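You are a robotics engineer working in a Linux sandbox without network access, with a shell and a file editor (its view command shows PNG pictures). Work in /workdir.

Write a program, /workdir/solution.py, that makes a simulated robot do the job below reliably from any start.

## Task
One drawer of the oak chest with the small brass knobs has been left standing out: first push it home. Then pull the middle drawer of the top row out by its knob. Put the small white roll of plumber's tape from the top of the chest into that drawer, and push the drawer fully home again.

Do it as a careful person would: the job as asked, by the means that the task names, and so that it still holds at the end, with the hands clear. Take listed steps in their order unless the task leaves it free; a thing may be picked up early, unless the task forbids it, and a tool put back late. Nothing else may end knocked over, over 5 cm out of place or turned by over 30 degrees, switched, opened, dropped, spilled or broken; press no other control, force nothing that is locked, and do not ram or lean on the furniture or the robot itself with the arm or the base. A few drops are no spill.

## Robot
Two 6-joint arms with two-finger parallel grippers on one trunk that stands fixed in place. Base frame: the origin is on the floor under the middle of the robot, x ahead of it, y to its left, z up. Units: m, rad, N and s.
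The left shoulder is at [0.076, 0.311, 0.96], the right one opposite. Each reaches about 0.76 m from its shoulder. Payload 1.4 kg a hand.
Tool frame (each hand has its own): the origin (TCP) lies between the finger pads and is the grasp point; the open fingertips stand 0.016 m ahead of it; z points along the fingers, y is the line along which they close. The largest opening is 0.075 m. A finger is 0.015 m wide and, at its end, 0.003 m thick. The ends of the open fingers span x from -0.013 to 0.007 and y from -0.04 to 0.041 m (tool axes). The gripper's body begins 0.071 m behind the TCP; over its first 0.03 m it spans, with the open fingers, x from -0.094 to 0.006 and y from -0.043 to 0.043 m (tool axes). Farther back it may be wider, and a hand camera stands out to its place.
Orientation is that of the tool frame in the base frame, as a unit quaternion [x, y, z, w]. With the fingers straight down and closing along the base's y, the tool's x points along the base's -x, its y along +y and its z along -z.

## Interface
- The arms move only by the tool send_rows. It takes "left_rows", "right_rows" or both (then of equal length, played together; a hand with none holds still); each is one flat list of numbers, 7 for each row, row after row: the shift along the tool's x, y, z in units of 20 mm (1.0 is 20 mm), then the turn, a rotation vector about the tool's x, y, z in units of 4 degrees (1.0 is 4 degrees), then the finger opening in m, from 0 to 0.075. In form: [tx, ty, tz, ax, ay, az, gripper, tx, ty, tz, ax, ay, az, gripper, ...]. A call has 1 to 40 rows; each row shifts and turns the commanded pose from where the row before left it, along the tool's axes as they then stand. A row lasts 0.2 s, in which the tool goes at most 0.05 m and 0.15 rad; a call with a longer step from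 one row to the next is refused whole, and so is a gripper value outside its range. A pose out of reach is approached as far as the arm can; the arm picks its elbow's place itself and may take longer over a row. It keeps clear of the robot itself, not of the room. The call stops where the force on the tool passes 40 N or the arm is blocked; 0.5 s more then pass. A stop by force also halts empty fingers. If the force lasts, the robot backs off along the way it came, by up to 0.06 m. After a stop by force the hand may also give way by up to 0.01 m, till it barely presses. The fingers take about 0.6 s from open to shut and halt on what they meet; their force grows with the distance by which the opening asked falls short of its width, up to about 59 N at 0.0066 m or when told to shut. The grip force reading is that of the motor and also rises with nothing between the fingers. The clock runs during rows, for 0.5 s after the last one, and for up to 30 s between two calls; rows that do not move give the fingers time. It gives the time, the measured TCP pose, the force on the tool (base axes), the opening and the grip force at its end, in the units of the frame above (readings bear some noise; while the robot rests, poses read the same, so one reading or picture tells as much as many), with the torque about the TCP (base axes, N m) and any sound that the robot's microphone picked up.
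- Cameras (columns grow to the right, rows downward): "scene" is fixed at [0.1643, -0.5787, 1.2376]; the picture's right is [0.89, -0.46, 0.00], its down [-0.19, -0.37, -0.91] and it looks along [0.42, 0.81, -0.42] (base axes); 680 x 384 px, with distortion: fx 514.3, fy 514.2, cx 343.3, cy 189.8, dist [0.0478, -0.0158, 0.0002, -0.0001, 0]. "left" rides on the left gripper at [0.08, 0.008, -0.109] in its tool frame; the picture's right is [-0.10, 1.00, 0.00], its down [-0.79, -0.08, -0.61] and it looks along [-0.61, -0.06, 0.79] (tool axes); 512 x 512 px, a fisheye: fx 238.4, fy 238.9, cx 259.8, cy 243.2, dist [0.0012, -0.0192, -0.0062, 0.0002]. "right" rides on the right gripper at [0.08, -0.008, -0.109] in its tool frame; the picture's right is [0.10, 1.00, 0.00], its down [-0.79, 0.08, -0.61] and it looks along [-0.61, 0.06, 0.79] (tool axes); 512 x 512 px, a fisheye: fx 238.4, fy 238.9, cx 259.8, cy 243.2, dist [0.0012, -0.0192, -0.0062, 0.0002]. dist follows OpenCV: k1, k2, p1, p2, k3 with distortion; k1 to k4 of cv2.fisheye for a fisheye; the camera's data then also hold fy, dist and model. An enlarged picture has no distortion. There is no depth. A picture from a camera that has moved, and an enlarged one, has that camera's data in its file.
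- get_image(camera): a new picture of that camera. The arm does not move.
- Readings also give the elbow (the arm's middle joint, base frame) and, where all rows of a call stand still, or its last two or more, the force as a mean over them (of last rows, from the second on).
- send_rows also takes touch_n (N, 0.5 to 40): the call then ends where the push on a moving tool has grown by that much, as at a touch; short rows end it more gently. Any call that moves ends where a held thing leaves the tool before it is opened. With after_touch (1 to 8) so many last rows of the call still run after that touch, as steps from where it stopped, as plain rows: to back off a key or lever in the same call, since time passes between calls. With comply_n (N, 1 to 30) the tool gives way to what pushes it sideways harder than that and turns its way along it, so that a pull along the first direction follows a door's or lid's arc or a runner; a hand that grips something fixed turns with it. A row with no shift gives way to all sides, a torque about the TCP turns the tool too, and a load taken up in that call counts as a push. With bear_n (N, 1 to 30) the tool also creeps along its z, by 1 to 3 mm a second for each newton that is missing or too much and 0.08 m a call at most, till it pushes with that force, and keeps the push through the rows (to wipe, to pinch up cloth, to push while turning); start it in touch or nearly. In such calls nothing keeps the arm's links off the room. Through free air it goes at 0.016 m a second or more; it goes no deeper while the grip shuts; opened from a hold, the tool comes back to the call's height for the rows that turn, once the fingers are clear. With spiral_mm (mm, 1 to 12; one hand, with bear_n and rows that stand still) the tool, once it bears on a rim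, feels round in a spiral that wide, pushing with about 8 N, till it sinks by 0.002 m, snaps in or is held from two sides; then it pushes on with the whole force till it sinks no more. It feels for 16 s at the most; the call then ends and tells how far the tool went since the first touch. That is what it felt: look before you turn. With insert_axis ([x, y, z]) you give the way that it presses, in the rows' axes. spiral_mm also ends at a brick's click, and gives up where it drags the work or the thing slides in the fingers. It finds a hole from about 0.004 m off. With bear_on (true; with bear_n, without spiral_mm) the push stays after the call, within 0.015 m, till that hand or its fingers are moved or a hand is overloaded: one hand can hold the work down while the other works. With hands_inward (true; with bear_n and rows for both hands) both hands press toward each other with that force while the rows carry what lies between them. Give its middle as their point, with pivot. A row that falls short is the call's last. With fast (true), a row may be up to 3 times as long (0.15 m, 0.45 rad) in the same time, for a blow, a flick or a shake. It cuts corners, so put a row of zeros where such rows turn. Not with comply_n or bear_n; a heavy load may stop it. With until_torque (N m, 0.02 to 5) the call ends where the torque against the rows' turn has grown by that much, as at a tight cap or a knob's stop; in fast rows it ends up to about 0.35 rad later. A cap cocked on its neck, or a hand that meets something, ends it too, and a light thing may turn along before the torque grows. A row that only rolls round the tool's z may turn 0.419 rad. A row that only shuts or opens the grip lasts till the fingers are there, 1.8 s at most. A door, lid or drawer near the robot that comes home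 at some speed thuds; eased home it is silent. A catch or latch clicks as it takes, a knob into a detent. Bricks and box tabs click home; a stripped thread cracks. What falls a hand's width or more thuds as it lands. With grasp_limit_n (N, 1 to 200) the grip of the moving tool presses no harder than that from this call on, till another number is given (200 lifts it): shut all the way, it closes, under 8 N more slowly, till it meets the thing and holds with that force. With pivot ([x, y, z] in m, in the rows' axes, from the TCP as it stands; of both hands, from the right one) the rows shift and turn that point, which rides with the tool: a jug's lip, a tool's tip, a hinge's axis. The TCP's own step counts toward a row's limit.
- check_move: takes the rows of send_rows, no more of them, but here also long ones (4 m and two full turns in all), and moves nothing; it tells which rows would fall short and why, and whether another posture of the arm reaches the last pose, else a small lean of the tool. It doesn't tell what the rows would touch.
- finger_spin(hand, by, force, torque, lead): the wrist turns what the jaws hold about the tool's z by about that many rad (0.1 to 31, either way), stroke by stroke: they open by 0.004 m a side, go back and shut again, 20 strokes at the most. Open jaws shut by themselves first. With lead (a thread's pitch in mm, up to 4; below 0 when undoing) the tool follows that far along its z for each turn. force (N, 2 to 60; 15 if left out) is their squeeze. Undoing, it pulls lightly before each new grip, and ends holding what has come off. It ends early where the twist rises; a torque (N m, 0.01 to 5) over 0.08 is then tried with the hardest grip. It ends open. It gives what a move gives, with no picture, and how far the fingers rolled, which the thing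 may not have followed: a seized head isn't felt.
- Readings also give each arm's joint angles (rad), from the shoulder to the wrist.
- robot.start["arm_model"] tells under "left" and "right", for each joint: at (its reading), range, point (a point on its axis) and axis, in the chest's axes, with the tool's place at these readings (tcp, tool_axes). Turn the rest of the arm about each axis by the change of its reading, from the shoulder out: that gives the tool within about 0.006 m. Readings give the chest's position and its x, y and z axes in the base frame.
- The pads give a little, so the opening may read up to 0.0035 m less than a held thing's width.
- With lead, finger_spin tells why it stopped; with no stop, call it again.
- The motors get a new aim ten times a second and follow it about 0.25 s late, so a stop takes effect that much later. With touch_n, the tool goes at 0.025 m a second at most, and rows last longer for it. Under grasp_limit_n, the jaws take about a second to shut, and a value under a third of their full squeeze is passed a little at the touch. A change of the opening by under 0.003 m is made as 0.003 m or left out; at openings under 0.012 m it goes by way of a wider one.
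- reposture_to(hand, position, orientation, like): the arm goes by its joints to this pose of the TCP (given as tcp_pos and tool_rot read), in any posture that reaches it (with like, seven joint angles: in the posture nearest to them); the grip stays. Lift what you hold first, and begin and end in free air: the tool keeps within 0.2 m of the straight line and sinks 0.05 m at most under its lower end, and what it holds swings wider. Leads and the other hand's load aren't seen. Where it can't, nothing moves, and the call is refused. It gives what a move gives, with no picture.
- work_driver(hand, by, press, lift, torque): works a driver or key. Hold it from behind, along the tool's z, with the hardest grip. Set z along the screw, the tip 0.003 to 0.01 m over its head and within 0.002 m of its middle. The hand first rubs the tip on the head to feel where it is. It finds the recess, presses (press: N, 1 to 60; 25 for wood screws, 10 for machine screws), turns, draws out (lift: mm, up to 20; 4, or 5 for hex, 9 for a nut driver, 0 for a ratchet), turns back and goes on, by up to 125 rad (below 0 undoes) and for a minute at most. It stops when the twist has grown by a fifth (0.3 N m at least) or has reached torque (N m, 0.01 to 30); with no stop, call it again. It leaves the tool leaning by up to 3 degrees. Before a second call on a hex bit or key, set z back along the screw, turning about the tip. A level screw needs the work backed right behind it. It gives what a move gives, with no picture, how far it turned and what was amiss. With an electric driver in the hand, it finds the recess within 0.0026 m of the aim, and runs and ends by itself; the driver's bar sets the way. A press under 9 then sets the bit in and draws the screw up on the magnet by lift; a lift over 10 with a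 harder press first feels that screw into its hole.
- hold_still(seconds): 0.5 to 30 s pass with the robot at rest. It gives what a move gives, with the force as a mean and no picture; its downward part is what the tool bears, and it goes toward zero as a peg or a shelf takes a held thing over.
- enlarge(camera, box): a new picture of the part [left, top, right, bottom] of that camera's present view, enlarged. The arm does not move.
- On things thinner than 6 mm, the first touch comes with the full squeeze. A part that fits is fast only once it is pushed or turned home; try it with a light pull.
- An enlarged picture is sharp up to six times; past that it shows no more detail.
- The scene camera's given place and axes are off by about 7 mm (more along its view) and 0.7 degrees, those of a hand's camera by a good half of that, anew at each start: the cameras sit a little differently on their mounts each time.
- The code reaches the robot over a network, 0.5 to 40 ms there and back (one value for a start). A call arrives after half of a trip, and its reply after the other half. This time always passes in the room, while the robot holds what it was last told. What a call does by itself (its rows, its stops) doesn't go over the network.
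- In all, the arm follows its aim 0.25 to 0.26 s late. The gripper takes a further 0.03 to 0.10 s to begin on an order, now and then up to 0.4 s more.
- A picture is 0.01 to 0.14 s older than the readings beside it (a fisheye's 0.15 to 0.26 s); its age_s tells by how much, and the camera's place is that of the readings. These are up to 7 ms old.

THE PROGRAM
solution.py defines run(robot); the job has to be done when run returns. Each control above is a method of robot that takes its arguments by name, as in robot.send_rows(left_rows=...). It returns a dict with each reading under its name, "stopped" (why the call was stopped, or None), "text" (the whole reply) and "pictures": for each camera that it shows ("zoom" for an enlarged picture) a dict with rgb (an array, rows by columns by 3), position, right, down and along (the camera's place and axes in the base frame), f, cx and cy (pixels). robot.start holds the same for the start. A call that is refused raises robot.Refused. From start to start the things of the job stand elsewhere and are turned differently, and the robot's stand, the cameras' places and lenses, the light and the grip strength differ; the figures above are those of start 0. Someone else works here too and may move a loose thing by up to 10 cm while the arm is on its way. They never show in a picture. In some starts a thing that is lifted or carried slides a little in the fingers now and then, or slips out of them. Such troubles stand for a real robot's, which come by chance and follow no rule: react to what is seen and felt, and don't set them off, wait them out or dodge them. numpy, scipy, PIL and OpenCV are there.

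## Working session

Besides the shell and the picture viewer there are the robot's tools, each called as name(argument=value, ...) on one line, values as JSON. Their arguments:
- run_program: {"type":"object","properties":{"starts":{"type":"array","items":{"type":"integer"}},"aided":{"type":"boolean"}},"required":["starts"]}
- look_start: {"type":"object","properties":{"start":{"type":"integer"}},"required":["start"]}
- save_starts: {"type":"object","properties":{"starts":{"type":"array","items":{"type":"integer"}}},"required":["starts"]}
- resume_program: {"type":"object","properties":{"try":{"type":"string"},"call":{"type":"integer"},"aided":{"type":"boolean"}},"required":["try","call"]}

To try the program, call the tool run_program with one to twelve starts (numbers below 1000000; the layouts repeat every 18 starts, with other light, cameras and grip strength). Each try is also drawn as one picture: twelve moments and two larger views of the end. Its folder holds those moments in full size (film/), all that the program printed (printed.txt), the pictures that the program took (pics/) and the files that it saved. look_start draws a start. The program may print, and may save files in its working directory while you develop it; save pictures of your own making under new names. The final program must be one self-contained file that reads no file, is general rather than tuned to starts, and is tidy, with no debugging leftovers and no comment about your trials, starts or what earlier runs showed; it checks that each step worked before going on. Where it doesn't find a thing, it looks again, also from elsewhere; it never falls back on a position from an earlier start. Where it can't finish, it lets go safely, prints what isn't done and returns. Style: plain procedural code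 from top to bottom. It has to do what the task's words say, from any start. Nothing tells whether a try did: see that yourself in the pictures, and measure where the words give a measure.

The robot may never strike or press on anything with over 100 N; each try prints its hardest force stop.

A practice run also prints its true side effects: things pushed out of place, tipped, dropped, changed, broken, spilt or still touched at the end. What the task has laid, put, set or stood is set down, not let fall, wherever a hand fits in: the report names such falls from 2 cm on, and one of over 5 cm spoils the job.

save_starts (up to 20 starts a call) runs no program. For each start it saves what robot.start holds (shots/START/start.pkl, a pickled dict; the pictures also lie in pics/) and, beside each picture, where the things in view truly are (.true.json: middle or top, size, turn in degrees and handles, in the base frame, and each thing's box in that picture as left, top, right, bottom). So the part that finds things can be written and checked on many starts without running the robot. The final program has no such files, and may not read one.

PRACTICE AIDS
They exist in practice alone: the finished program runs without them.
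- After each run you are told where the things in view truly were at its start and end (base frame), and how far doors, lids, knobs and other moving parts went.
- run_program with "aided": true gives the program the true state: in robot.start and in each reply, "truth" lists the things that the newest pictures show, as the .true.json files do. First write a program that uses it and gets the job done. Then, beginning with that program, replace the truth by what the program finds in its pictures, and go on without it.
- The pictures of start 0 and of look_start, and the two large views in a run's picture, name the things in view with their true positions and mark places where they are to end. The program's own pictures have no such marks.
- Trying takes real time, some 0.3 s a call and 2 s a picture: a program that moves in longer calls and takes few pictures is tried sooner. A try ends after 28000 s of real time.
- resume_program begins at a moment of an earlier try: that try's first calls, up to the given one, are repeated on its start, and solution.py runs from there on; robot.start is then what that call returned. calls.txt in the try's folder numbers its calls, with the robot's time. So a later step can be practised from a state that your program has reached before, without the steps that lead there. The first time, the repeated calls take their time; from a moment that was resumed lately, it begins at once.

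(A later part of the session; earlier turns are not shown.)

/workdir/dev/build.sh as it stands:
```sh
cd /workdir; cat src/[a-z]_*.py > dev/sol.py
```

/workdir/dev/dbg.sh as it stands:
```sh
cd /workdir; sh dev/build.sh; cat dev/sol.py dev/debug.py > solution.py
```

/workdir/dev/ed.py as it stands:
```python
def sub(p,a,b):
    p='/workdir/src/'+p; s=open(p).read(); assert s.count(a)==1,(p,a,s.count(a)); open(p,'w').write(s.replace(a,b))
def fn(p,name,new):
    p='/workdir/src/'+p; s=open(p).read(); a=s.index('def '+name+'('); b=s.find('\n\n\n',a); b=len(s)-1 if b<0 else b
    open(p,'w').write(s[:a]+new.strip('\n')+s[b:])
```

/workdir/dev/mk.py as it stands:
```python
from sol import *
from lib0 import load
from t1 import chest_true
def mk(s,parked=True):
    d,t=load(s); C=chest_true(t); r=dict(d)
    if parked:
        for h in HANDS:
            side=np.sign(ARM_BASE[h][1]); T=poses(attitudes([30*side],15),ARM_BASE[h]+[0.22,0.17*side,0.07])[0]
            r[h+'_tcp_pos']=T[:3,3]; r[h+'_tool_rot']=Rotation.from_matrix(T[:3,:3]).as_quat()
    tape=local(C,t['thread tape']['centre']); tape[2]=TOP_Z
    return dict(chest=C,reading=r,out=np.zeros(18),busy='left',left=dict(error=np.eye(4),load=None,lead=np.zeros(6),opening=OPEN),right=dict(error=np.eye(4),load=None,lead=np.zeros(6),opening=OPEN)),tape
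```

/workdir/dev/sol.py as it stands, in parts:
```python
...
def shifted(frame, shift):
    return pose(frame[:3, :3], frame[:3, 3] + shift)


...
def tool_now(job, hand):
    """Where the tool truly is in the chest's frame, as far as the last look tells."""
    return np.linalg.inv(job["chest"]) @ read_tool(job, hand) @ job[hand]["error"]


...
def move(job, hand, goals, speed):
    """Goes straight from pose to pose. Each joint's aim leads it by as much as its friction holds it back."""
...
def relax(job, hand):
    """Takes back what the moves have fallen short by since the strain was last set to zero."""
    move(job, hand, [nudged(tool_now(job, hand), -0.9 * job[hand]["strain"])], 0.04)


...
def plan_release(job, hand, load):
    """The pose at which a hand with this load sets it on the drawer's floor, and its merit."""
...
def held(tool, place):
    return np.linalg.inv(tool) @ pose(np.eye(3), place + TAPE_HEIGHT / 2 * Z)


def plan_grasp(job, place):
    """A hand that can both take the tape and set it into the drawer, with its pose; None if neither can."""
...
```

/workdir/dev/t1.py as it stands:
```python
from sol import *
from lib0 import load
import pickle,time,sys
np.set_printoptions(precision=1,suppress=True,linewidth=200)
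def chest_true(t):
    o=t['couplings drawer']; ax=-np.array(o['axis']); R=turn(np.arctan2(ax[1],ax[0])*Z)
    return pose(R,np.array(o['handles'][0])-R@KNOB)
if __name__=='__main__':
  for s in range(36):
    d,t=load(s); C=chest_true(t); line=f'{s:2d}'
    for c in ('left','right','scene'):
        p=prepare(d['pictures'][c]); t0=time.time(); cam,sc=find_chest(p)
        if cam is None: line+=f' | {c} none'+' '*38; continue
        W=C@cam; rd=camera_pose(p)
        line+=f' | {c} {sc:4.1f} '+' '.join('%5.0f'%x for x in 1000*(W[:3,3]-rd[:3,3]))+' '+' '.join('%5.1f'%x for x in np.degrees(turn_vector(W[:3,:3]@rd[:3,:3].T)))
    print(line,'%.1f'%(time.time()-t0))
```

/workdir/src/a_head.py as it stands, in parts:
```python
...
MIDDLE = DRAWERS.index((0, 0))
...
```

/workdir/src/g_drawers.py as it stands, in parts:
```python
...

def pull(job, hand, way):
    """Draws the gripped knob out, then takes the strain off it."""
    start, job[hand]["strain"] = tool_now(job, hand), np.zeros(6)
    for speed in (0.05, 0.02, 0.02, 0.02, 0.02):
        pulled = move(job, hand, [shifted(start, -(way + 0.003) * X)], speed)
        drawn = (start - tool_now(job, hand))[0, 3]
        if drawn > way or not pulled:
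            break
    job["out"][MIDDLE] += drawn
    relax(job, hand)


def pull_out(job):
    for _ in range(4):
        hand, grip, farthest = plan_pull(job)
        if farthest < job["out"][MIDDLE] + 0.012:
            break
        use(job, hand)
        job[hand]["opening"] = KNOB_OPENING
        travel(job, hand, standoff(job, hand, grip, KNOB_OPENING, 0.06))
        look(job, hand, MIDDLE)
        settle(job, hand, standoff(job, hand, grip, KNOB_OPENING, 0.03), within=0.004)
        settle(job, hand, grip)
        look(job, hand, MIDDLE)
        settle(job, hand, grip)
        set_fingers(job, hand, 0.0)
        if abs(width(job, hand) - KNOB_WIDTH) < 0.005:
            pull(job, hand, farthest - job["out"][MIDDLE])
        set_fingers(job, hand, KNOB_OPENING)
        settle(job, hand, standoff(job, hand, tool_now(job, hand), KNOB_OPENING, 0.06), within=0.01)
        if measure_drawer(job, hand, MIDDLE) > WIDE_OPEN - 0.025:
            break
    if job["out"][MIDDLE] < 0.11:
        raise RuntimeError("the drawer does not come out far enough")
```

View /workdir/runs/014_start37/film.png

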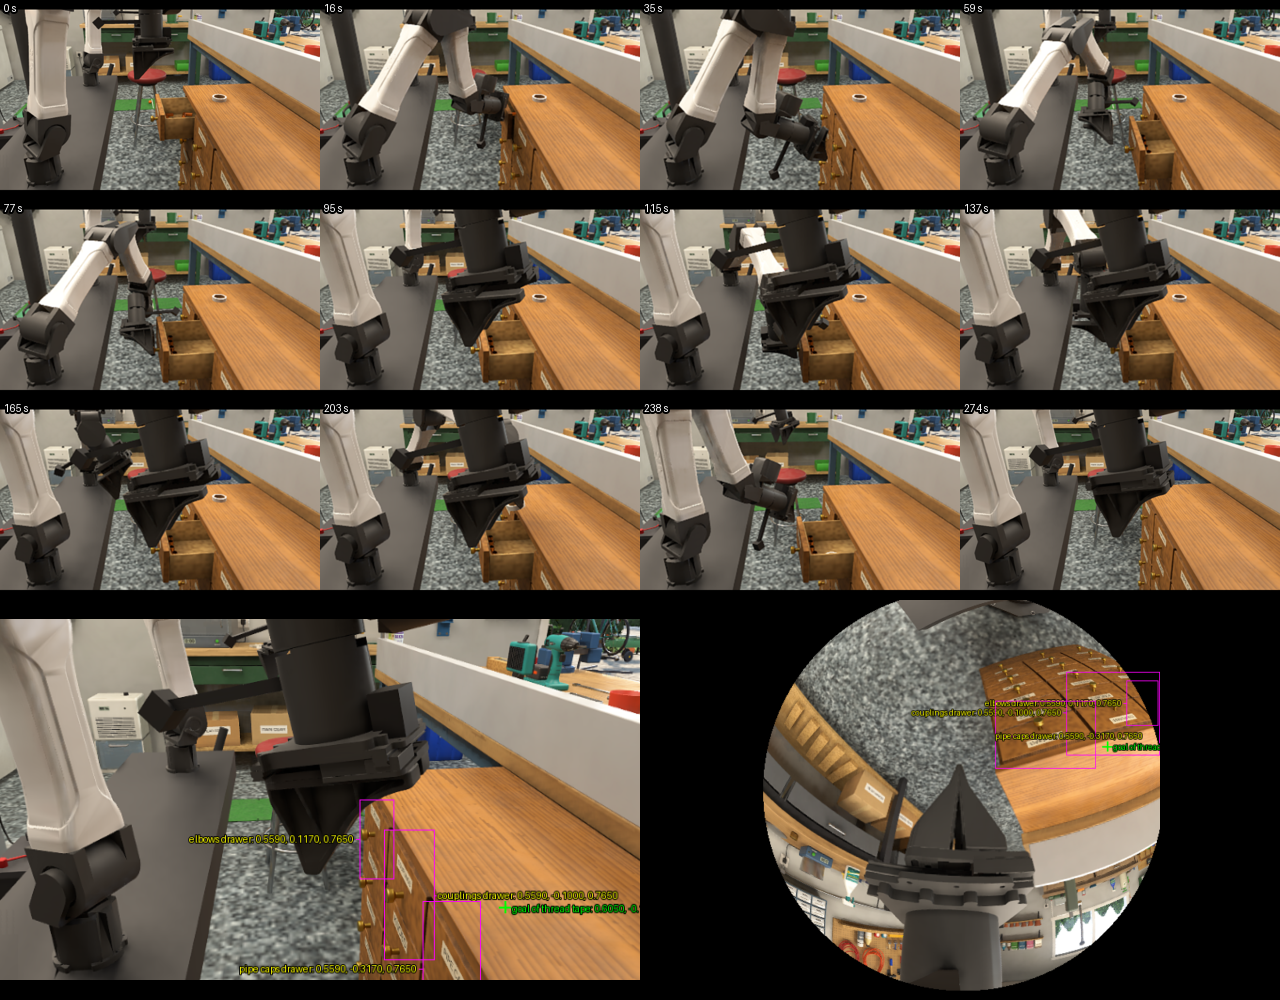

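```bash
cd /workdir && for d in runs/01[134]_*; do [ -f $d/debug.txt ] && echo "$d $(grep -A0 -E 'rows.*w2[2-4]\.[0-9] F' $d/debug.txt | sed -n 2,3p | sed -E 's/.*(h[-0-9]+ t[0-9]+).*F(\[[^]]*\]).*/\1 \2/' | tr '\n' ' ')"; done; cat dev/t16.py; grep -il "thud\|click" runs/014*/debug.txt; grep -h -o "\['.*\]\|\[\".*\]" runs/014*/debug.txt | cut -c1-150 | sort | uniq -c
```

```text
runs/011_start1 h19 t56 [ 7.   3.1 -8.5] -- 
runs/011_start11 h1 t61 [ 6.2  3.5 -6.2] -- 
runs/011_start13 h-1 t60 [ 6.5  2.1 -6.1] -- 
runs/011_start3 h-1 t60 [ 5.4 -4.6 -5.9] -- 
runs/013_start0 h0 t61 [ 7.4  3.3 -5. ] -- 
runs/013_start1 h19 t63 [ 7.7  0.2 -2.2] -- 
runs/013_start10 h-20 t62 [ 6.8 -3.2 -0.4] -- 
runs/013_start12 h-1 t60 [ 8.6 -4.8 -0.9] -- 
runs/013_start6 h19 t59 [ 7.9  1.6 -7.6] -- 
runs/013_start7 h0 t60 [ 4.5  4.7 -5. ] -- 
runs/014_start37 h19 t60 [ 9.4  1.7 -3.8] -- 
runs/014_start40 h1 t60 [ 5.   3.5 -5.9] -- 
runs/014_start43 h-0 t59 [ 2.4  3.7 -0.4] -- 
runs/014_start44 h-0 t60 [ 5.  -0.2 -3.1] -- 
runs/014_start47 h0 t60 [ 5.6  4.5 -5.8] -- 
runs/014_start51 h1 t61 [10.5  3.9 -8.3] -- 
runs/014_start52 h0 t60 [ 9.6  3.1 -8.2] -- 
runs/014_start53 h1 t60 [10.9  4.6 -8.2] -- 
from mk import *
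import time,sys
np.set_printoptions(precision=3,suppress=True,linewidth=250)
def desc(T):
    z=T[:3,2]; return 'h%.0f t%.0f yz%.0f'%(np.degrees(np.arctan2(-T[0,1],T[1,1])),np.degrees(np.arccos(-z[2])),np.degrees(np.arcsin(T[2,1])))
def cl(job,h,T,o,t=True):
    g,s=clearance(job,h,T[None],o,t); return '(%.0f,%.2f)'%(1000*g[0],s[0])
for s in map(int,sys.argv[1:]) if sys.argv[1:] else range(18):
    job,tape=mk(s); job['out'][0]=0.12; t0=time.time()
    h,a,b=plan_push(job,0); o=f'{s:2d} push {h[0]} {desc(a)} {cl(job,h,a,0)}'; job['out'][0]=0; job['busy']=h
    for _ in range(2):
        h,g,far=plan_pull(job)
        if far-job['out'][1]>0.015: o+=f' | pull {h[0]} {desc(g)} {far:.3f} {cl(job,h,g,0.05)}'; job['out'][1]=far-0.003; job['busy']=h
    h,T=plan_grasp(job,tape)
    try:
        if h is None:
            h,T,sh=plan_drag(job,tape); o+=f' | drag {h[0]} {desc(T)} {cl(job,h,T,0)} {tape[:2]}+{sh[:2]}'; tape=tape+sh; job['busy']=h; h,T=plan_grasp(job,tape)
        o+=f' | grasp {h[0]} {desc(T)} {cl(job,h,T,OPEN)}'; job['busy']=h
        R,m=plan_release(job,h,held(T,tape)); o+=f' | rel {desc(R)} {cl(job,h,R,0.06,False)} {m:.2f}'
    except Exception as e: o+=' !! '+str(e)
    h,a,b=plan_push(job,1); o+=f' | push {h[0]} {desc(a)} {cl(job,h,a,0)}'
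    print(o,'%.0fs'%(time.time()-t0),flush=True)
runs/014_start47/debug.txt
runs/014_start52/debug.txt
      4 ["left hand out of reach, approached as far as the arm can: row 1 (row 1: the arm would meet the robot's body; short by 0.003 m and 0.017 rad)"]
      1 ["left hand out of reach, approached as far as the arm can: row 4 (row 4: the arm would meet the robot's body; short by 0.004 m and 0.017 rad)"]
      1 ["left hand out of reach, approached as far as the arm can: row 5 (row 5: the arm would meet the robot's body; short by 0.003 m and 0.017 rad)"]
      1 ["right hand out of reach, approached as far as the arm can: row 1 (row 1: the arm would meet the robot's body; short by 0.003 m and 0.017 rad)"]
      1 ["right hand out of reach, approached as far as the arm can: row 1 (row 1: the arm would meet the robot's body; short by 0.007 m and 0.035 rad)"]
      1 ["right hand out of reach, approached as far as the arm can: row 3 (row 3: the arm would meet the robot's body; short by 0.003 m and 0.017 rad)"]
      1 ["right hand out of reach, approached as far as the arm can: row 8 (row 8: the arm would meet the robot's body; short by 0.004 m and 0.017 rad)"]
      3 ['heard: thud']
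```

```bash
cd /workdir/dev && cat mk.py && cat > t22.py <<'P'
from mk import *
import sys
np.set_printoptions(precision=3,suppress=True,linewidth=250)
def desc(T):
    z=T[:3,2]; return 'h%.0f t%.0f yz%.0f'%(np.degrees(np.arctan2(-T[0,1],T[1,1])),np.degrees(np.arccos(-z[2])),np.degrees(np.arcsin(T[2,1])))
job,tape=mk(1); print(job['chest'],tape)
for out in (0.10,0.11,0.115,0.12,0.125,0.13,0.134,0.14,0.15):
    job['out'][1]=out; job['busy']='right'
    h,T=plan_grasp(job,tape)
    if h is None: print(out,'none'); continue
    R,m=plan_release(job,h,held(T,tape)); print(out,h,desc(T),desc(R),R[:3,3],round(m,2))
P
python t22.py; grep -B3 -A2 thud ../runs/014_start47/debug.txt | cut -c1-200;  grep -B3 -A2 thud ../runs/014_start52/debug.txt | cut -c1-200
```

```text
from sol import *
from lib0 import load
from t1 import chest_true
def mk(s,parked=True):
    d,t=load(s); C=chest_true(t); r=dict(d)
    if parked:
        for h in HANDS:
            side=np.sign(ARM_BASE[h][1]); T=poses(attitudes([30*side],15),ARM_BASE[h]+[0.22,0.17*side,0.07])[0]
            r[h+'_tcp_pos']=T[:3,3]; r[h+'_tool_rot']=Rotation.from_matrix(T[:3,:3]).as_quat()
    tape=local(C,t['thread tape']['centre']); tape[2]=TOP_Z
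    return dict(chest=C,reading=r,out=np.zeros(18),busy='left',left=dict(error=np.eye(4),load=None,lead=np.zeros(6),opening=OPEN),right=dict(error=np.eye(4),load=None,lead=np.zeros(6),opening=OPEN)),tape
[[ 1.     0.     0.     0.455]
 [ 0.     1.     0.    -0.1  ]
 [ 0.     0.     1.     0.   ]
 [ 0.     0.     0.     1.   ]] [0.103 0.165 0.86 ]
0.1 none
0.11 none
0.115 left h-10 t28 yz0 h-0 t40 yz0 [-0.029 -0.02   0.767] 0.07
0.12 right h20 t42 yz0 h-0 t46 yz10 [-0.028 -0.022  0.766] 0.14
0.125 left h-10 t28 yz0 h-0 t40 yz0 [-0.031 -0.02   0.767] 0.19
0.13 left h-10 t28 yz0 h10 t41 yz-10 [-0.036 -0.019  0.768] 0.26
0.134 left h-10 t28 yz0 h10 t41 yz-10 [-0.04  -0.019  0.768] 0.26
0.14 left h-10 t28 yz0 h-10 t36 yz10 [-0.045  0.018  0.767] 0.33
0.15 left h-10 t28 yz0 h0 t36 yz10 [-0.055  0.018  0.767] 0.34
        miss [-2.2  0.  -4.8  0.   0.2  0.1] slack 0.27
  #14 29.5 r 8 rows <[-15.6 151.2 780.7] h15 t69 r-1> w0.0 F[-12.6  -2.    2.5]  
        miss [-0.7 -1.4 -4.1 -0.7  0.6 -0.3] slack 0.24
  #15 32.0 r 8 rows <[-13.2 150.9 780.7] h15 t69 r-1> w0.0 F[-13.7  -1.7   4.1]  ['heard: thud']
        miss [-3.6 -1.7 -4.1 -1.4  0.9 -0.2] slack 0.23
  #16 34.6 r 8 rows <[-12.7 150.8 780.9] h15 t68 r-1> w0.0 F[-14.9  -1.9   5.3]  
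--
        miss [-2.4 -0.4 -7.1 -0.5  0.8  0.1] slack 0.63
  #101 181.0 r 10 rows <[-21.3 -60.4 778.9] h0 t69 r-0> w0.0 F[-4.4  0.1 -0.5]  
        miss [-3.7 -0.4 -5.9 -0.4  1.2  0.4] slack 0.63
  #102 183.8 r 9 rows <[-16.8 -61.2 780. ] h-0 t69 r-0> w0.0 F[-10.   -1.4   2.2]  ['heard: thud']
        miss [-1.5 -1.2 -4.9 -0.1  0.6 -0.1] slack 0.62
  #103 186.4 r 8 rows <[-16.4 -61.2 779.6] h-0 t69 r-1> w0.0 F[-17.8  -2.5   5.9]  
        miss [-1.4 -0.7 -3.  -0.3  0.2  0. ] slack 0.28
  #12 26.1 r 7 rows <[-14.2 150.  782.5] h15 t70 r-0> w0.0 F[-9.9 -4.4  1.9]  
        miss [-0.3 -2.5 -2.3 -0.3  0.4 -0.3] slack 0.26
  #13 28.5 r 7 rows <[-11.4 149.4 782.4] h15 t68 r-1> w0.0 F[-16.3  -8.    5. ]  ['heard: thud']
        miss [-3.2 -3.1 -2.4 -1.8  1.3 -0.3] slack 0.24
  #14 31.1 r 8 rows <[-10.9 149.4 782.1] h14 t69 r-2> w0.0 F[-14.5  -5.3   6.3]  
```

```bash
cd /workdir/dev && python - <<'P'
from ed import *
fn('g_drawers.py','pull','''
def pull(job, hand, way):
    """Draws the gripped knob out, as far as it comes along, then takes the strain off it."""
    start, drawn, job[hand]["strain"] = tool_now(job, hand), 0.0, np.zeros(6)
    for speed in (0.05, 0.02, 0.02, 0.02, 0.02):
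        pulled = move(job, hand, [shifted(start, -(way + 0.003) * X)], speed)
        before, drawn = drawn, (start - tool_now(job, hand))[0, 3]
        if drawn > way or drawn < before + 0.0003 or not pulled:
            break
    job["out"][MIDDLE] += drawn
    relax(job, hand)
''')
sub('g_drawers.py','if farthest < job["out"][MIDDLE] + 0.012:','if farthest < job["out"][MIDDLE] + 0.025:')
P
cd /workdir && sh dev/build.sh && sh dev/dbg.sh
```

```text
(no output)
```

run_program(starts=[36,38,39,41,42,45,46,48,49,50,55,65], aided=false)

```text
start 36: the program ran to its end; ended at 194 s after 108 calls; force stops 0; side effects: none; picture: runs/015_start36/film.png
truly, at the start (base frame, m): elbows drawer middle [0.639, 0.167, 0.765], slid to 0.12 (shut 0.0, open 0.2); couplings drawer middle [0.759, -0.05, 0.765], slid to 0.0 (shut 0.0, open 0.2); thread tape middle [0.692, -0.04, 0.866], turned -38.0 degrees
truly, at the end (base frame, m): elbows drawer middle [0.759, 0.167, 0.765], slid to -0.0 (shut 0.0, open 0.2); couplings drawer middle [0.759, -0.05, 0.765], slid to -0.0 (shut 0.0, open 0.2); thread tape middle [0.78, -0.067, 0.742], turned 24.0 degrees
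truly, parts that move: elbows drawer slides from 0 (shut) to 200 (open) mm: 120 at the start, -0 to 120 on the way, -0 at the end; couplings drawer slides from 0 (shut) to 200 (open) mm: 0 at the start, 0 to 188.9 on the way, -0 at the end; pipe caps drawer slides from 0 (shut) to 200 (open) mm: 0 at the start, 0 to 0 on the way, 0 at the end; knobs drawer slides from 0 (shut) to 200 (open) mm: 0 at the start, 0 to 0 on the way, 0 at the end; hinges drawer slides from 0 (shut) to 200 (open) mm: 0 at the start, 0 to 0 on the way, 0 at the end; bobbers drawer slides from 0 (shut) to 200 (open) mm: 0 at the start, 0 to 0 on the way, 0 at the end; sinkers drawer slides from 0 (shut) to 200 (open) mm: 0 at the start, 0 to 0 on the way, 0 at the end; corks drawer slides from 0 (shut) to 200 (open) mm: 0 at the start, 0 to 0 on the way, 0 at the end

start 38: the program ran to its end; ended at 179 s after 103 calls; force stops 0; side effects: none; picture: runs/015_start38/film.png
truly, at the start (base frame, m): elbows drawer middle [0.589, 0.167, 0.765], slid to 0.12 (shut 0.0, open 0.2); couplings drawer middle [0.709, -0.05, 0.765], slid to 0.0 (shut 0.0, open 0.2); thread tape middle [0.722, -0.031, 0.866], turned 135.0 degrees
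truly, at the end (base frame, m): elbows drawer middle [0.709, 0.167, 0.765], slid to -0.0 (shut 0.0, open 0.2); couplings drawer middle [0.709, -0.05, 0.765], slid to -0.0 (shut 0.0, open 0.2); thread tape middle [0.723, -0.072, 0.742], turned -131.0 degrees
truly, parts that move: elbows drawer slides from 0 (shut) to 200 (open) mm: 120 at the start, -0 to 120 on the way, -0 at the end; couplings drawer slides from 0 (shut) to 200 (open) mm: 0 at the start, 0 to 191 on the way, -0 at the end; pipe caps drawer slides from 0 (shut) to 200 (open) mm: 0 at the start, 0 to 0 on the way, 0 at the end; knobs drawer slides from 0 (shut) to 200 (open) mm: 0 at the start, 0 to 0 on the way, 0 at the end; hinges drawer slides from 0 (shut) to 200 (open) mm: 0 at the start, 0 to 0 on the way, 0 at the end; bobbers drawer slides from 0 (shut) to 200 (open) mm: 0 at the start, 0 to 0 on the way, 0 at the end; sinkers drawer slides from 0 (shut) to 200 (open) mm: 0 at the start, 0 to 0 on the way, 0 at the end; corks drawer slides from 0 (shut) to 200 (open) mm: 0 at the start, 0 to 0 on the way, 0 at the end

start 39: the program ran to its end; ended at 258 s after 155 calls; force stops 0; side effects: none; picture: runs/015_start39/film.png
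truly, at the start (base frame, m): elbows drawer middle [0.676, 0.268, 0.765], slid to 0.12 (shut 0.0, open 0.2); couplings drawer middle [0.607, 0.029, 0.765], slid to 0.0 (shut 0.0, open 0.2); thread tape middle [0.608, -0.075, 0.866], turned 139.0 degrees; pipe caps drawer middle [0.454, -0.124, 0.765], slid to 0.0 (shut 0.0, open 0.2); brackets drawer middle [0.454, -0.124, 0.655], slid to 0.0 (shut 0.0, open 0.2); wax tin middle [0.697, -0.442, 0.915], turned 45.0 degrees; line drawer middle [0.454, -0.124, 0.545], slid to 0.0 (shut 0.0, open 0.2); copper elbow middle [0.612, 0.268, 0.744], turned -129.0 degrees
truly, at the end (base frame, m): elbows drawer middle [0.761, 0.183, 0.765], slid to -0.0 (shut 0.0, open 0.2); couplings drawer middle [0.607, 0.029, 0.765], slid to -0.0 (shut 0.0, open 0.2); thread tape middle [0.606, 0.005, 0.742], turned -109.0 degrees; pipe caps drawer middle [0.454, -0.124, 0.765], slid to 0.0 (shut 0.0, open 0.2)
truly, parts that move: elbows drawer slides from 0 (shut) to 200 (open) mm: 120 at the start, -0 to 120 on the way, -0 at the end; couplings drawer slides from 0 (shut) to 200 (open) mm: 0 at the start, 0 to 187.7 on the way, -0 at the end; pipe caps drawer slides from 0 (shut) to 200 (open) mm: 0 at the start, 0 to 0 on the way, 0 at the end; brackets drawer slides from 0 (shut) to 200 (open) mm: 0 at the start, 0 to 0 on the way, 0 at the end; line drawer slides from 0 (shut) to 200 (open) mm: 0 at the start, 0 to 0 on the way, 0 at the end; hinges drawer slides from 0 (shut) to 200 (open) mm: 0 at the start, 0 to 0 on the way, 0 at the end; knobs drawer slides from 0 (shut) to 200 (open) mm: 0 at the start, 0 to 0 on the way, 0 at the end; bobbers drawer slides from 0 (shut) to 200 (open) mm: 0 at the start, 0 to 0 on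 the way, 0 at the end

start 41: the program ran to its end; ended at 167 s after 91 calls; force stops 0; side effects: none; picture: runs/015_start41/film.png
truly, at the start (base frame, m): elbows drawer middle [0.539, 0.167, 0.765], slid to 0.12 (shut 0.0, open 0.2); couplings drawer middle [0.659, -0.05, 0.765], slid to 0.0 (shut 0.0, open 0.2); thread tape middle [0.621, 0.107, 0.866], turned -81.0 degrees; pipe caps drawer middle [0.659, -0.267, 0.765], slid to 0.0 (shut 0.0, open 0.2); brackets drawer middle [0.659, -0.267, 0.655], slid to 0.0 (shut 0.0, open 0.2); copper elbow middle [0.567, 0.172, 0.744], turned -95.0 degrees; copper elbow middle [0.567, 0.231, 0.744], turned -105.0 degrees; knobs drawer middle [0.659, -0.05, 0.655], slid to 0.0 (shut 0.0, open 0.2); line drawer middle [0.659, -0.267, 0.545], slid to 0.0 (shut 0.0, open 0.2)
truly, at the end (base frame, m): elbows drawer middle [0.659, 0.167, 0.765], slid to -0.0 (shut 0.0, open 0.2); couplings drawer middle [0.659, -0.05, 0.765], slid to -0.0 (shut 0.0, open 0.2); thread tape middle [0.685, -0.032, 0.742], turned -154.0 degrees
truly, parts that move: elbows drawer slides from 0 (shut) to 200 (open) mm: 120 at the start, -0 to 120 on the way, -0 at the end; couplings drawer slides from 0 (shut) to 200 (open) mm: 0 at the start, 0 to 188.3 on the way, -0 at the end; pipe caps drawer slides from 0 (shut) to 200 (open) mm: 0 at the start, 0 to 0 on the way, 0 at the end; brackets drawer slides from 0 (shut) to 200 (open) mm: 0 at the start, 0 to 0 on the way, 0 at the end; knobs drawer slides from 0 (shut) to 200 (open) mm: 0 at the start, 0 to 0 on the way, 0 at the end; line drawer slides from 0 (shut) to 200 (open) mm: 0 at the start, 0 to 0 on the way, 0 at the end; hinges drawer slides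 from 0 (shut) to 200 (open) mm: 0 at the start, 0 to 0 on the way, 0 at the end; bobbers drawer slides from 0 (shut) to 200 (open) mm: 0 at the start, 0 to 0 on the way, 0 at the end

start 42: the program crashed; ended at 95 s after 59 calls; force stops 0; side effects: none; picture: runs/015_start42/film.png
truly, at the start (base frame, m): elbows drawer middle [0.539, 0.167, 0.765], slid to 0.12 (shut 0.0, open 0.2); couplings drawer middle [0.659, -0.05, 0.765], slid to 0.0 (shut 0.0, open 0.2); thread tape middle [0.766, -0.087, 0.866], turned -177.0 degrees
truly, at the end (base frame, m): elbows drawer middle [0.659, 0.167, 0.765], slid to -0.0 (shut 0.0, open 0.2); couplings drawer middle [0.469, -0.05, 0.765], slid to 0.1892 (shut 0.0, open 0.2); thread tape middle [0.69, -0.141, 0.866], turned 172.0 degrees; pipe caps drawer middle [0.659, -0.267, 0.765], slid to 0.0 (shut 0.0, open 0.2); knobs drawer middle [0.659, -0.05, 0.655], slid to 0.0 (shut 0.0, open 0.2); brackets drawer middle [0.659, -0.267, 0.655], slid to 0.0 (shut 0.0, open 0.2); sinkers drawer middle [0.659, -0.05, 0.545], slid to 0.0 (shut 0.0, open 0.2); line drawer middle [0.659, -0.267, 0.545], slid to 0.0 (shut 0.0, open 0.2); hinges drawer middle [0.659, 0.167, 0.655], slid to 0.0 (shut 0.0, open 0.2); wax tin middle [1.073, -0.32, 0.915], turned 90.0 degrees
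truly, parts that move: elbows drawer slides from 0 (shut) to 200 (open) mm: 120 at the start, -0 to 120 on the way, -0 at the end; couplings drawer slides from 0 (shut) to 200 (open) mm: 0 at the start, 0 to 192.6 on the way, 189.2 at the end; hinges drawer slides from 0 (shut) to 200 (open) mm: 0 at the start, 0 to 0 on the way, 0 at the end; knobs drawer slides from 0 (shut) to 200 (open) mm: 0 at the start, 0 to 0 on the way, 0 at the end; bobbers drawer slides from 0 (shut) to 200 (open) mm: 0 at the start, 0 to 0 on the way, 0 at the end; sinkers drawer slides from 0 (shut) to 200 (open) mm: 0 at the start, 0 to 0 on the way, 0 at the end; corks drawer slides from 0 (shut) to 200 (open) mm: 0 at the start, 0 to 0 on the way, 0 at the end; pipe caps drawer slides from 0 (shut) to 200 (open) mm: 0 at the start, 0 to 0 on the way, 0 at the end
Traceback (most recent call last):
  File "solution.py", line 1269, in run
    _run(_Robot(robot))
    ~~~~^^^^^^^^^^^^^^^
  File "solution.py", line 1192, in run
    put_tape_away(job)
    ~~~~~~~~~~~~~^^^^^
  File "solution.py", line 1242, in w
    r = f(*a, **k)
  File "solution.py", line 1157, in put_tape_away
    put_in = hand is not None and take_tape(job, hand, tool, place)
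                                  ~~~~~~~~~^^^^^^^^^^^^^^^^^^^^^^^^
  File "solution.py", line 1242, in w
    r = f(*a, **k)
  File "solution.py", line 1099, in take_tape
    seen = come_over(job, hand, tool, place)
  File "solution.py", line 1078, in come_over
    seen = sight_tape(job, hand, seen)
  File "solution.py", line 1242, in w
    r = f(*a, **k)
  File "solution.py", line 1003, in sight_tape
    picture, camera = look(job, hand, MIDDLE)
                      ~~~~^^^^^^^^^^^^^^^^^^^
  File "solution.py", line 696, in look
    return picture, place_camera(job, hand, picture, loose)
                    ~~~~~~~~~~~~^^^^^^^^^^^^^^^^^^^^^^^^^^^
  File "solution.py", line 1262, in place_camera
    pre = tool_now(job, hand); n = len(job['looks']); c = _pc(job, hand, picture, loose)
                                                          ~~~^^^^^^^^^^^^^^^^^^^^^^^^^^^
  File "solution.py", line 676, in place_camera
    guesses = [expected, fit_spots(rays(picture, white_spots(picture)), expected, out, expected, spread), found]
                         ~~~~~~~~~^^^^^^^^^^^^^^^^^^^^^^^^^^^^^^^^^^^^^^^^^^^^^^^^^^^^^^^^^^^^^^^^^^^^^^
  File "solution.py", line 257, in fit_spots
    labels, spots, _ = match_spots(directions, camera, out, gate)
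                       ~~~~~~~~~~~^^^^^^^^^^^^^^^^^^^^^^^^^^^^^^^
  File "solution.py", line 250, in match_spots
    nearest = apart.argmin(1)
ValueError: attempt to get argmin of an empty sequence

start 45: the program ran to its end; ended at 156 s after 82 calls; force stops 0; side effects: none; picture: runs/015_start45/film.png
truly, at the start (base frame, m): elbows drawer middle [0.539, 0.167, 0.765], slid to 0.12 (shut 0.0, open 0.2); couplings drawer middle [0.659, -0.05, 0.765], slid to 0.0 (shut 0.0, open 0.2); thread tape middle [0.594, 0.101, 0.866], turned 33.0 degrees; pipe caps drawer middle [0.659, -0.267, 0.765], slid to 0.0 (shut 0.0, open 0.2); brackets drawer middle [0.659, -0.267, 0.655], slid to 0.0 (shut 0.0, open 0.2); knobs drawer middle [0.659, -0.05, 0.655], slid to 0.0 (shut 0.0, open 0.2); line drawer middle [0.659, -0.267, 0.545], slid to 0.0 (shut 0.0, open 0.2)
truly, at the end (base frame, m): elbows drawer middle [0.659, 0.167, 0.765], slid to -0.0 (shut 0.0, open 0.2); couplings drawer middle [0.659, -0.05, 0.765], slid to -0.0 (shut 0.0, open 0.2); thread tape middle [0.681, -0.031, 0.742], turned -55.0 degrees
truly, parts that move: elbows drawer slides from 0 (shut) to 200 (open) mm: 120 at the start, -0 to 120 on the way, -0 at the end; couplings drawer slides from 0 (shut) to 200 (open) mm: 0 at the start, 0 to 182.6 on the way, -0 at the end; pipe caps drawer slides from 0 (shut) to 200 (open) mm: 0 at the start, 0 to 0 on the way, 0 at the end; brackets drawer slides from 0 (shut) to 200 (open) mm: 0 at the start, 0 to 0 on the way, 0 at the end; knobs drawer slides from 0 (shut) to 200 (open) mm: 0 at the start, 0 to 0 on the way, 0 at the end; line drawer slides from 0 (shut) to 200 (open) mm: 0 at the start, 0 to 0 on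 the way, 0 at the end; hinges drawer slides from 0 (shut) to 200 (open) mm: 0 at the start, 0 to 0 on the way, 0 at the end; bobbers drawer slides from 0 (shut) to 200 (open) mm: 0 at the start, 0 to 0 on the way, 0 at the end

start 46: the program ran to its end; ended at 186 s after 106 calls; force stops 0; side effects: none; picture: runs/015_start46/film.png
truly, at the start (base frame, m): elbows drawer middle [0.489, 0.167, 0.765], slid to 0.12 (shut 0.0, open 0.2); couplings drawer middle [0.609, -0.05, 0.765], slid to 0.0 (shut 0.0, open 0.2); thread tape middle [0.671, -0.128, 0.866], turned -174.0 degrees; copper elbow middle [0.438, 0.231, 0.744], turned -83.0 degrees; copper elbow middle [0.443, 0.122, 0.744], turned -84.0 degrees; pipe caps drawer middle [0.609, -0.267, 0.765], slid to 0.0 (shut 0.0, open 0.2); copper elbow middle [0.445, 0.175, 0.744], turned -98.0 degrees; copper elbow middle [0.517, 0.231, 0.744], turned -105.0 degrees
truly, at the end (base frame, m): elbows drawer middle [0.609, 0.167, 0.765], slid to -0.0 (shut 0.0, open 0.2); couplings drawer middle [0.609, -0.05, 0.765], slid to -0.0 (shut 0.0, open 0.2); thread tape middle [0.626, -0.049, 0.742], turned -94.0 degrees
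truly, parts that move: elbows drawer slides from 0 (shut) to 200 (open) mm: 120 at the start, -0 to 120 on the way, -0 at the end; couplings drawer slides from 0 (shut) to 200 (open) mm: 0 at the start, 0 to 188.6 on the way, -0 at the end; pipe caps drawer slides from 0 (shut) to 200 (open) mm: 0 at the start, 0 to 0 on the way, 0 at the end; hinges drawer slides from 0 (shut) to 200 (open) mm: 0 at the start, 0 to 0 on the way, 0 at the end; knobs drawer slides from 0 (shut) to 200 (open) mm: 0 at the start, 0 to 0 on the way, 0 at the end; bobbers drawer slides from 0 (shut) to 200 (open) mm: 0 at the start, 0 to 0 on the way, 0 at the end; sinkers drawer slides from 0 (shut) to 200 (open) mm: 0 at the start, 0 to 0 on the way, 0 at the end; corks drawer slides from 0 (shut) to 200 (open) mm: 0 at the start, 0 to 0 on the way, 0 at the end

start 48: the program ran to its end; ended at 207 s after 121 calls; force stops 0; side effects: none; picture: runs/015_start48/film.png
truly, at the start (base frame, m): elbows drawer middle [0.589, 0.217, 0.765], slid to 0.12 (shut 0.0, open 0.2); couplings drawer middle [0.709, 0.0, 0.765], slid to 0.0 (shut 0.0, open 0.2); thread tape middle [0.715, 0.131, 0.866], turned -45.0 degrees; pipe caps drawer middle [0.709, -0.217, 0.765], slid to 0.0 (shut 0.0, open 0.2); brackets drawer middle [0.709, -0.217, 0.655], slid to 0.0 (shut 0.0, open 0.2)
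truly, at the end (base frame, m): elbows drawer middle [0.709, 0.217, 0.765], slid to -0.0 (shut 0.0, open 0.2); couplings drawer middle [0.709, 0.0, 0.765], slid to -0.0 (shut 0.0, open 0.2); thread tape middle [0.718, 0.004, 0.742], turned -108.0 degrees
truly, parts that move: elbows drawer slides from 0 (shut) to 200 (open) mm: 120 at the start, -0 to 120 on the way, -0 at the end; couplings drawer slides from 0 (shut) to 200 (open) mm: 0 at the start, 0 to 190.2 on the way, -0 at the end; pipe caps drawer slides from 0 (shut) to 200 (open) mm: 0 at the start, 0 to 0 on the way, 0 at the end; brackets drawer slides from 0 (shut) to 200 (open) mm: 0 at the start, 0 to 0 on the way, 0 at the end; hinges drawer slides from 0 (shut) to 200 (open) mm: 0 at the start, 0 to 0 on the way, 0 at the end; knobs drawer slides from 0 (shut) to 200 (open) mm: 0 at the start, 0 to 0 on the way, 0 at the end; bobbers drawer slides from 0 (shut) to 200 (open) mm: 0 at the start, 0 to 0 on the way, 0 at the end; sinkers drawer slides from 0 (shut) to 200 (open) mm: 0 at the start, 0 to 0 on the way, 0 at the end

start 49: the program ran to its end; ended at 195 s after 113 calls; force stops 0; side effects: none; picture: runs/015_start49/film.png
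truly, at the start (base frame, m): elbows drawer middle [0.589, 0.167, 0.765], slid to 0.12 (shut 0.0, open 0.2); couplings drawer middle [0.709, -0.05, 0.765], slid to 0.0 (shut 0.0, open 0.2); thread tape middle [0.753, -0.128, 0.866], turned -7.0 degrees
truly, at the end (base frame, m): elbows drawer middle [0.709, 0.167, 0.765], slid to -0.0 (shut 0.0, open 0.2); couplings drawer middle [0.709, -0.05, 0.765], slid to -0.0 (shut 0.0, open 0.2); thread tape middle [0.726, -0.068, 0.742], turned 88.0 degrees
truly, parts that move: elbows drawer slides from 0 (shut) to 200 (open) mm: 120 at the start, -0 to 120 on the way, -0 at the end; couplings drawer slides from 0 (shut) to 200 (open) mm: 0 at the start, 0 to 190.7 on the way, -0 at the end; pipe caps drawer slides from 0 (shut) to 200 (open) mm: 0 at the start, 0 to 0 on the way, 0 at the end; knobs drawer slides from 0 (shut) to 200 (open) mm: 0 at the start, 0 to 0 on the way, 0 at the end; hinges drawer slides from 0 (shut) to 200 (open) mm: 0 at the start, 0 to 0 on the way, 0 at the end; bobbers drawer slides from 0 (shut) to 200 (open) mm: 0 at the start, 0 to 0 on the way, 0 at the end; sinkers drawer slides from 0 (shut) to 200 (open) mm: 0 at the start, 0 to 0 on the way, 0 at the end; corks drawer slides from 0 (shut) to 200 (open) mm: 0 at the start, 0 to 0 on the way, 0 at the end

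start 50: the program ran to its end; ended at 216 s after 123 calls; force stops 0; side effects: none; picture: runs/015_start50/film.png
truly, at the start (base frame, m): elbows drawer middle [0.589, 0.167, 0.765], slid to 0.12 (shut 0.0, open 0.2); couplings drawer middle [0.709, -0.05, 0.765], slid to 0.0 (shut 0.0, open 0.2); thread tape middle [0.656, 0.073, 0.866], turned 30.0 degrees; pipe caps drawer middle [0.709, -0.267, 0.765], slid to 0.0 (shut 0.0, open 0.2); brackets drawer middle [0.709, -0.267, 0.655], slid to 0.0 (shut 0.0, open 0.2)
truly, at the end (base frame, m): elbows drawer middle [0.709, 0.167, 0.765], slid to -0.0 (shut 0.0, open 0.2); couplings drawer middle [0.709, -0.05, 0.765], slid to -0.0 (shut 0.0, open 0.2); thread tape middle [0.742, -0.031, 0.742], turned -40.0 degrees
truly, parts that move: elbows drawer slides from 0 (shut) to 200 (open) mm: 120 at the start, -0 to 120 on the way, -0 at the end; couplings drawer slides from 0 (shut) to 200 (open) mm: 0 at the start, 0 to 190.6 on the way, -0 at the end; pipe caps drawer slides from 0 (shut) to 200 (open) mm: 0 at the start, 0 to 0 on the way, 0 at the end; brackets drawer slides from 0 (shut) to 200 (open) mm: 0 at the start, 0 to 0 on the way, 0 at the end; hinges drawer slides from 0 (shut) to 200 (open) mm: 0 at the start, 0 to 0 on the way, 0 at the end; knobs drawer slides from 0 (shut) to 200 (open) mm: 0 at the start, 0 to 0 on the way, 0 at the end; bobbers drawer slides from 0 (shut) to 200 (open) mm: 0 at the start, 0 to 0 on the way, 0 at the end; sinkers drawer slides from 0 (shut) to 200 (open) mm: 0 at the start, 0 to 0 on the way, 0 at the end

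start 55: the program ran to its end; ended at 187 s after 98 calls; force stops 0; side effects: none; picture: runs/015_start55/film.png
truly, at the start (base frame, m): elbows drawer middle [0.439, 0.117, 0.765], slid to 0.12 (shut 0.0, open 0.2); couplings drawer middle [0.559, -0.1, 0.765], slid to 0.0 (shut 0.0, open 0.2); thread tape middle [0.558, 0.065, 0.866], turned 154.0 degrees; copper elbow middle [0.389, 0.181, 0.744], turned -83.0 degrees; copper elbow middle [0.395, 0.124, 0.744], turned -98.0 degrees; copper elbow middle [0.393, 0.072, 0.744], turned -84.0 degrees; copper elbow middle [0.467, 0.181, 0.744], turned -105.0 degrees; copper elbow middle [0.467, 0.122, 0.744], turned -95.0 degrees; pipe caps drawer middle [0.559, -0.317, 0.765], slid to 0.0 (shut 0.0, open 0.2)
truly, at the end (base frame, m): elbows drawer middle [0.559, 0.117, 0.765], slid to -0.0 (shut 0.0, open 0.2); couplings drawer middle [0.559, -0.1, 0.765], slid to -0.0 (shut 0.0, open 0.2); thread tape middle [0.559, -0.109, 0.742], turned 172.0 degrees; pipe caps drawer middle [0.559, -0.317, 0.765], slid to 0.0 (shut 0.0, open 0.2)
truly, parts that move: elbows drawer slides from 0 (shut) to 200 (open) mm: 120 at the start, -0 to 120 on the way, -0 at the end; couplings drawer slides from 0 (shut) to 200 (open) mm: 0 at the start, 0 to 141.2 on the way, -0 at the end; pipe caps drawer slides from 0 (shut) to 200 (open) mm: 0 at the start, 0 to 0 on the way, 0 at the end; hinges drawer slides from 0 (shut) to 200 (open) mm: 0 at the start, 0 to 0 on the way, 0 at the end; knobs drawer slides from 0 (shut) to 200 (open) mm: 0 at the start, 0 to 0 on the way, 0 at the end; bobbers drawer slides from 0 (shut) to 200 (open) mm: 0 at the start, 0 to 0 on the way, 0 at the end; sinkers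 drawer slides from 0 (shut) to 200 (open) mm: 0 at the start, 0 to 0 on the way, 0 at the end; corks drawer slides from 0 (shut) to 200 (open) mm: 0 at the start, 0 to 0 on the way, 0 at the end

start 65: the program ran to its end; ended at 191 s after 111 calls; force stops 0; side effects: none; picture: runs/015_start65/film.png
truly, at the start (base frame, m): elbows drawer middle [0.639, 0.167, 0.765], slid to 0.12 (shut 0.0, open 0.2); couplings drawer middle [0.759, -0.05, 0.765], slid to 0.0 (shut 0.0, open 0.2); thread tape middle [0.745, 0.029, 0.866], turned 154.0 degrees; pipe caps drawer middle [0.759, -0.267, 0.765], slid to 0.0 (shut 0.0, open 0.2); copper elbow middle [0.593, 0.122, 0.744], turned -84.0 degrees; copper elbow middle [0.595, 0.174, 0.744], turned -98.0 degrees; brackets drawer middle [0.759, -0.267, 0.655], slid to 0.0 (shut 0.0, open 0.2)
truly, at the end (base frame, m): elbows drawer middle [0.759, 0.167, 0.765], slid to -0.0 (shut 0.0, open 0.2); couplings drawer middle [0.759, -0.05, 0.765], slid to -0.0 (shut 0.0, open 0.2); thread tape middle [0.784, -0.068, 0.742], turned -133.0 degrees
truly, parts that move: elbows drawer slides from 0 (shut) to 200 (open) mm: 120 at the start, -0 to 120 on the way, -0 at the end; couplings drawer slides from 0 (shut) to 200 (open) mm: 0 at the start, 0 to 190 on the way, -0 at the end; pipe caps drawer slides from 0 (shut) to 200 (open) mm: 0 at the start, 0 to 0 on the way, 0 at the end; brackets drawer slides from 0 (shut) to 200 (open) mm: 0 at the start, 0 to 0 on the way, 0 at the end; hinges drawer slides from 0 (shut) to 200 (open) mm: 0 at the start, 0 to 0 on the way, 0 at the end; knobs drawer slides from 0 (shut) to 200 (open) mm: 0 at the start, 0 to 0 on the way, 0 at the end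; bobbers drawer slides from 0 (shut) to 200 (open) mm: 0 at the start, 0 to 0 on the way, 0 at the end; sinkers drawer slides from 0 (shut) to 200 (open) mm: 0 at the start, 0 to 0 on the way, 0 at the end
```

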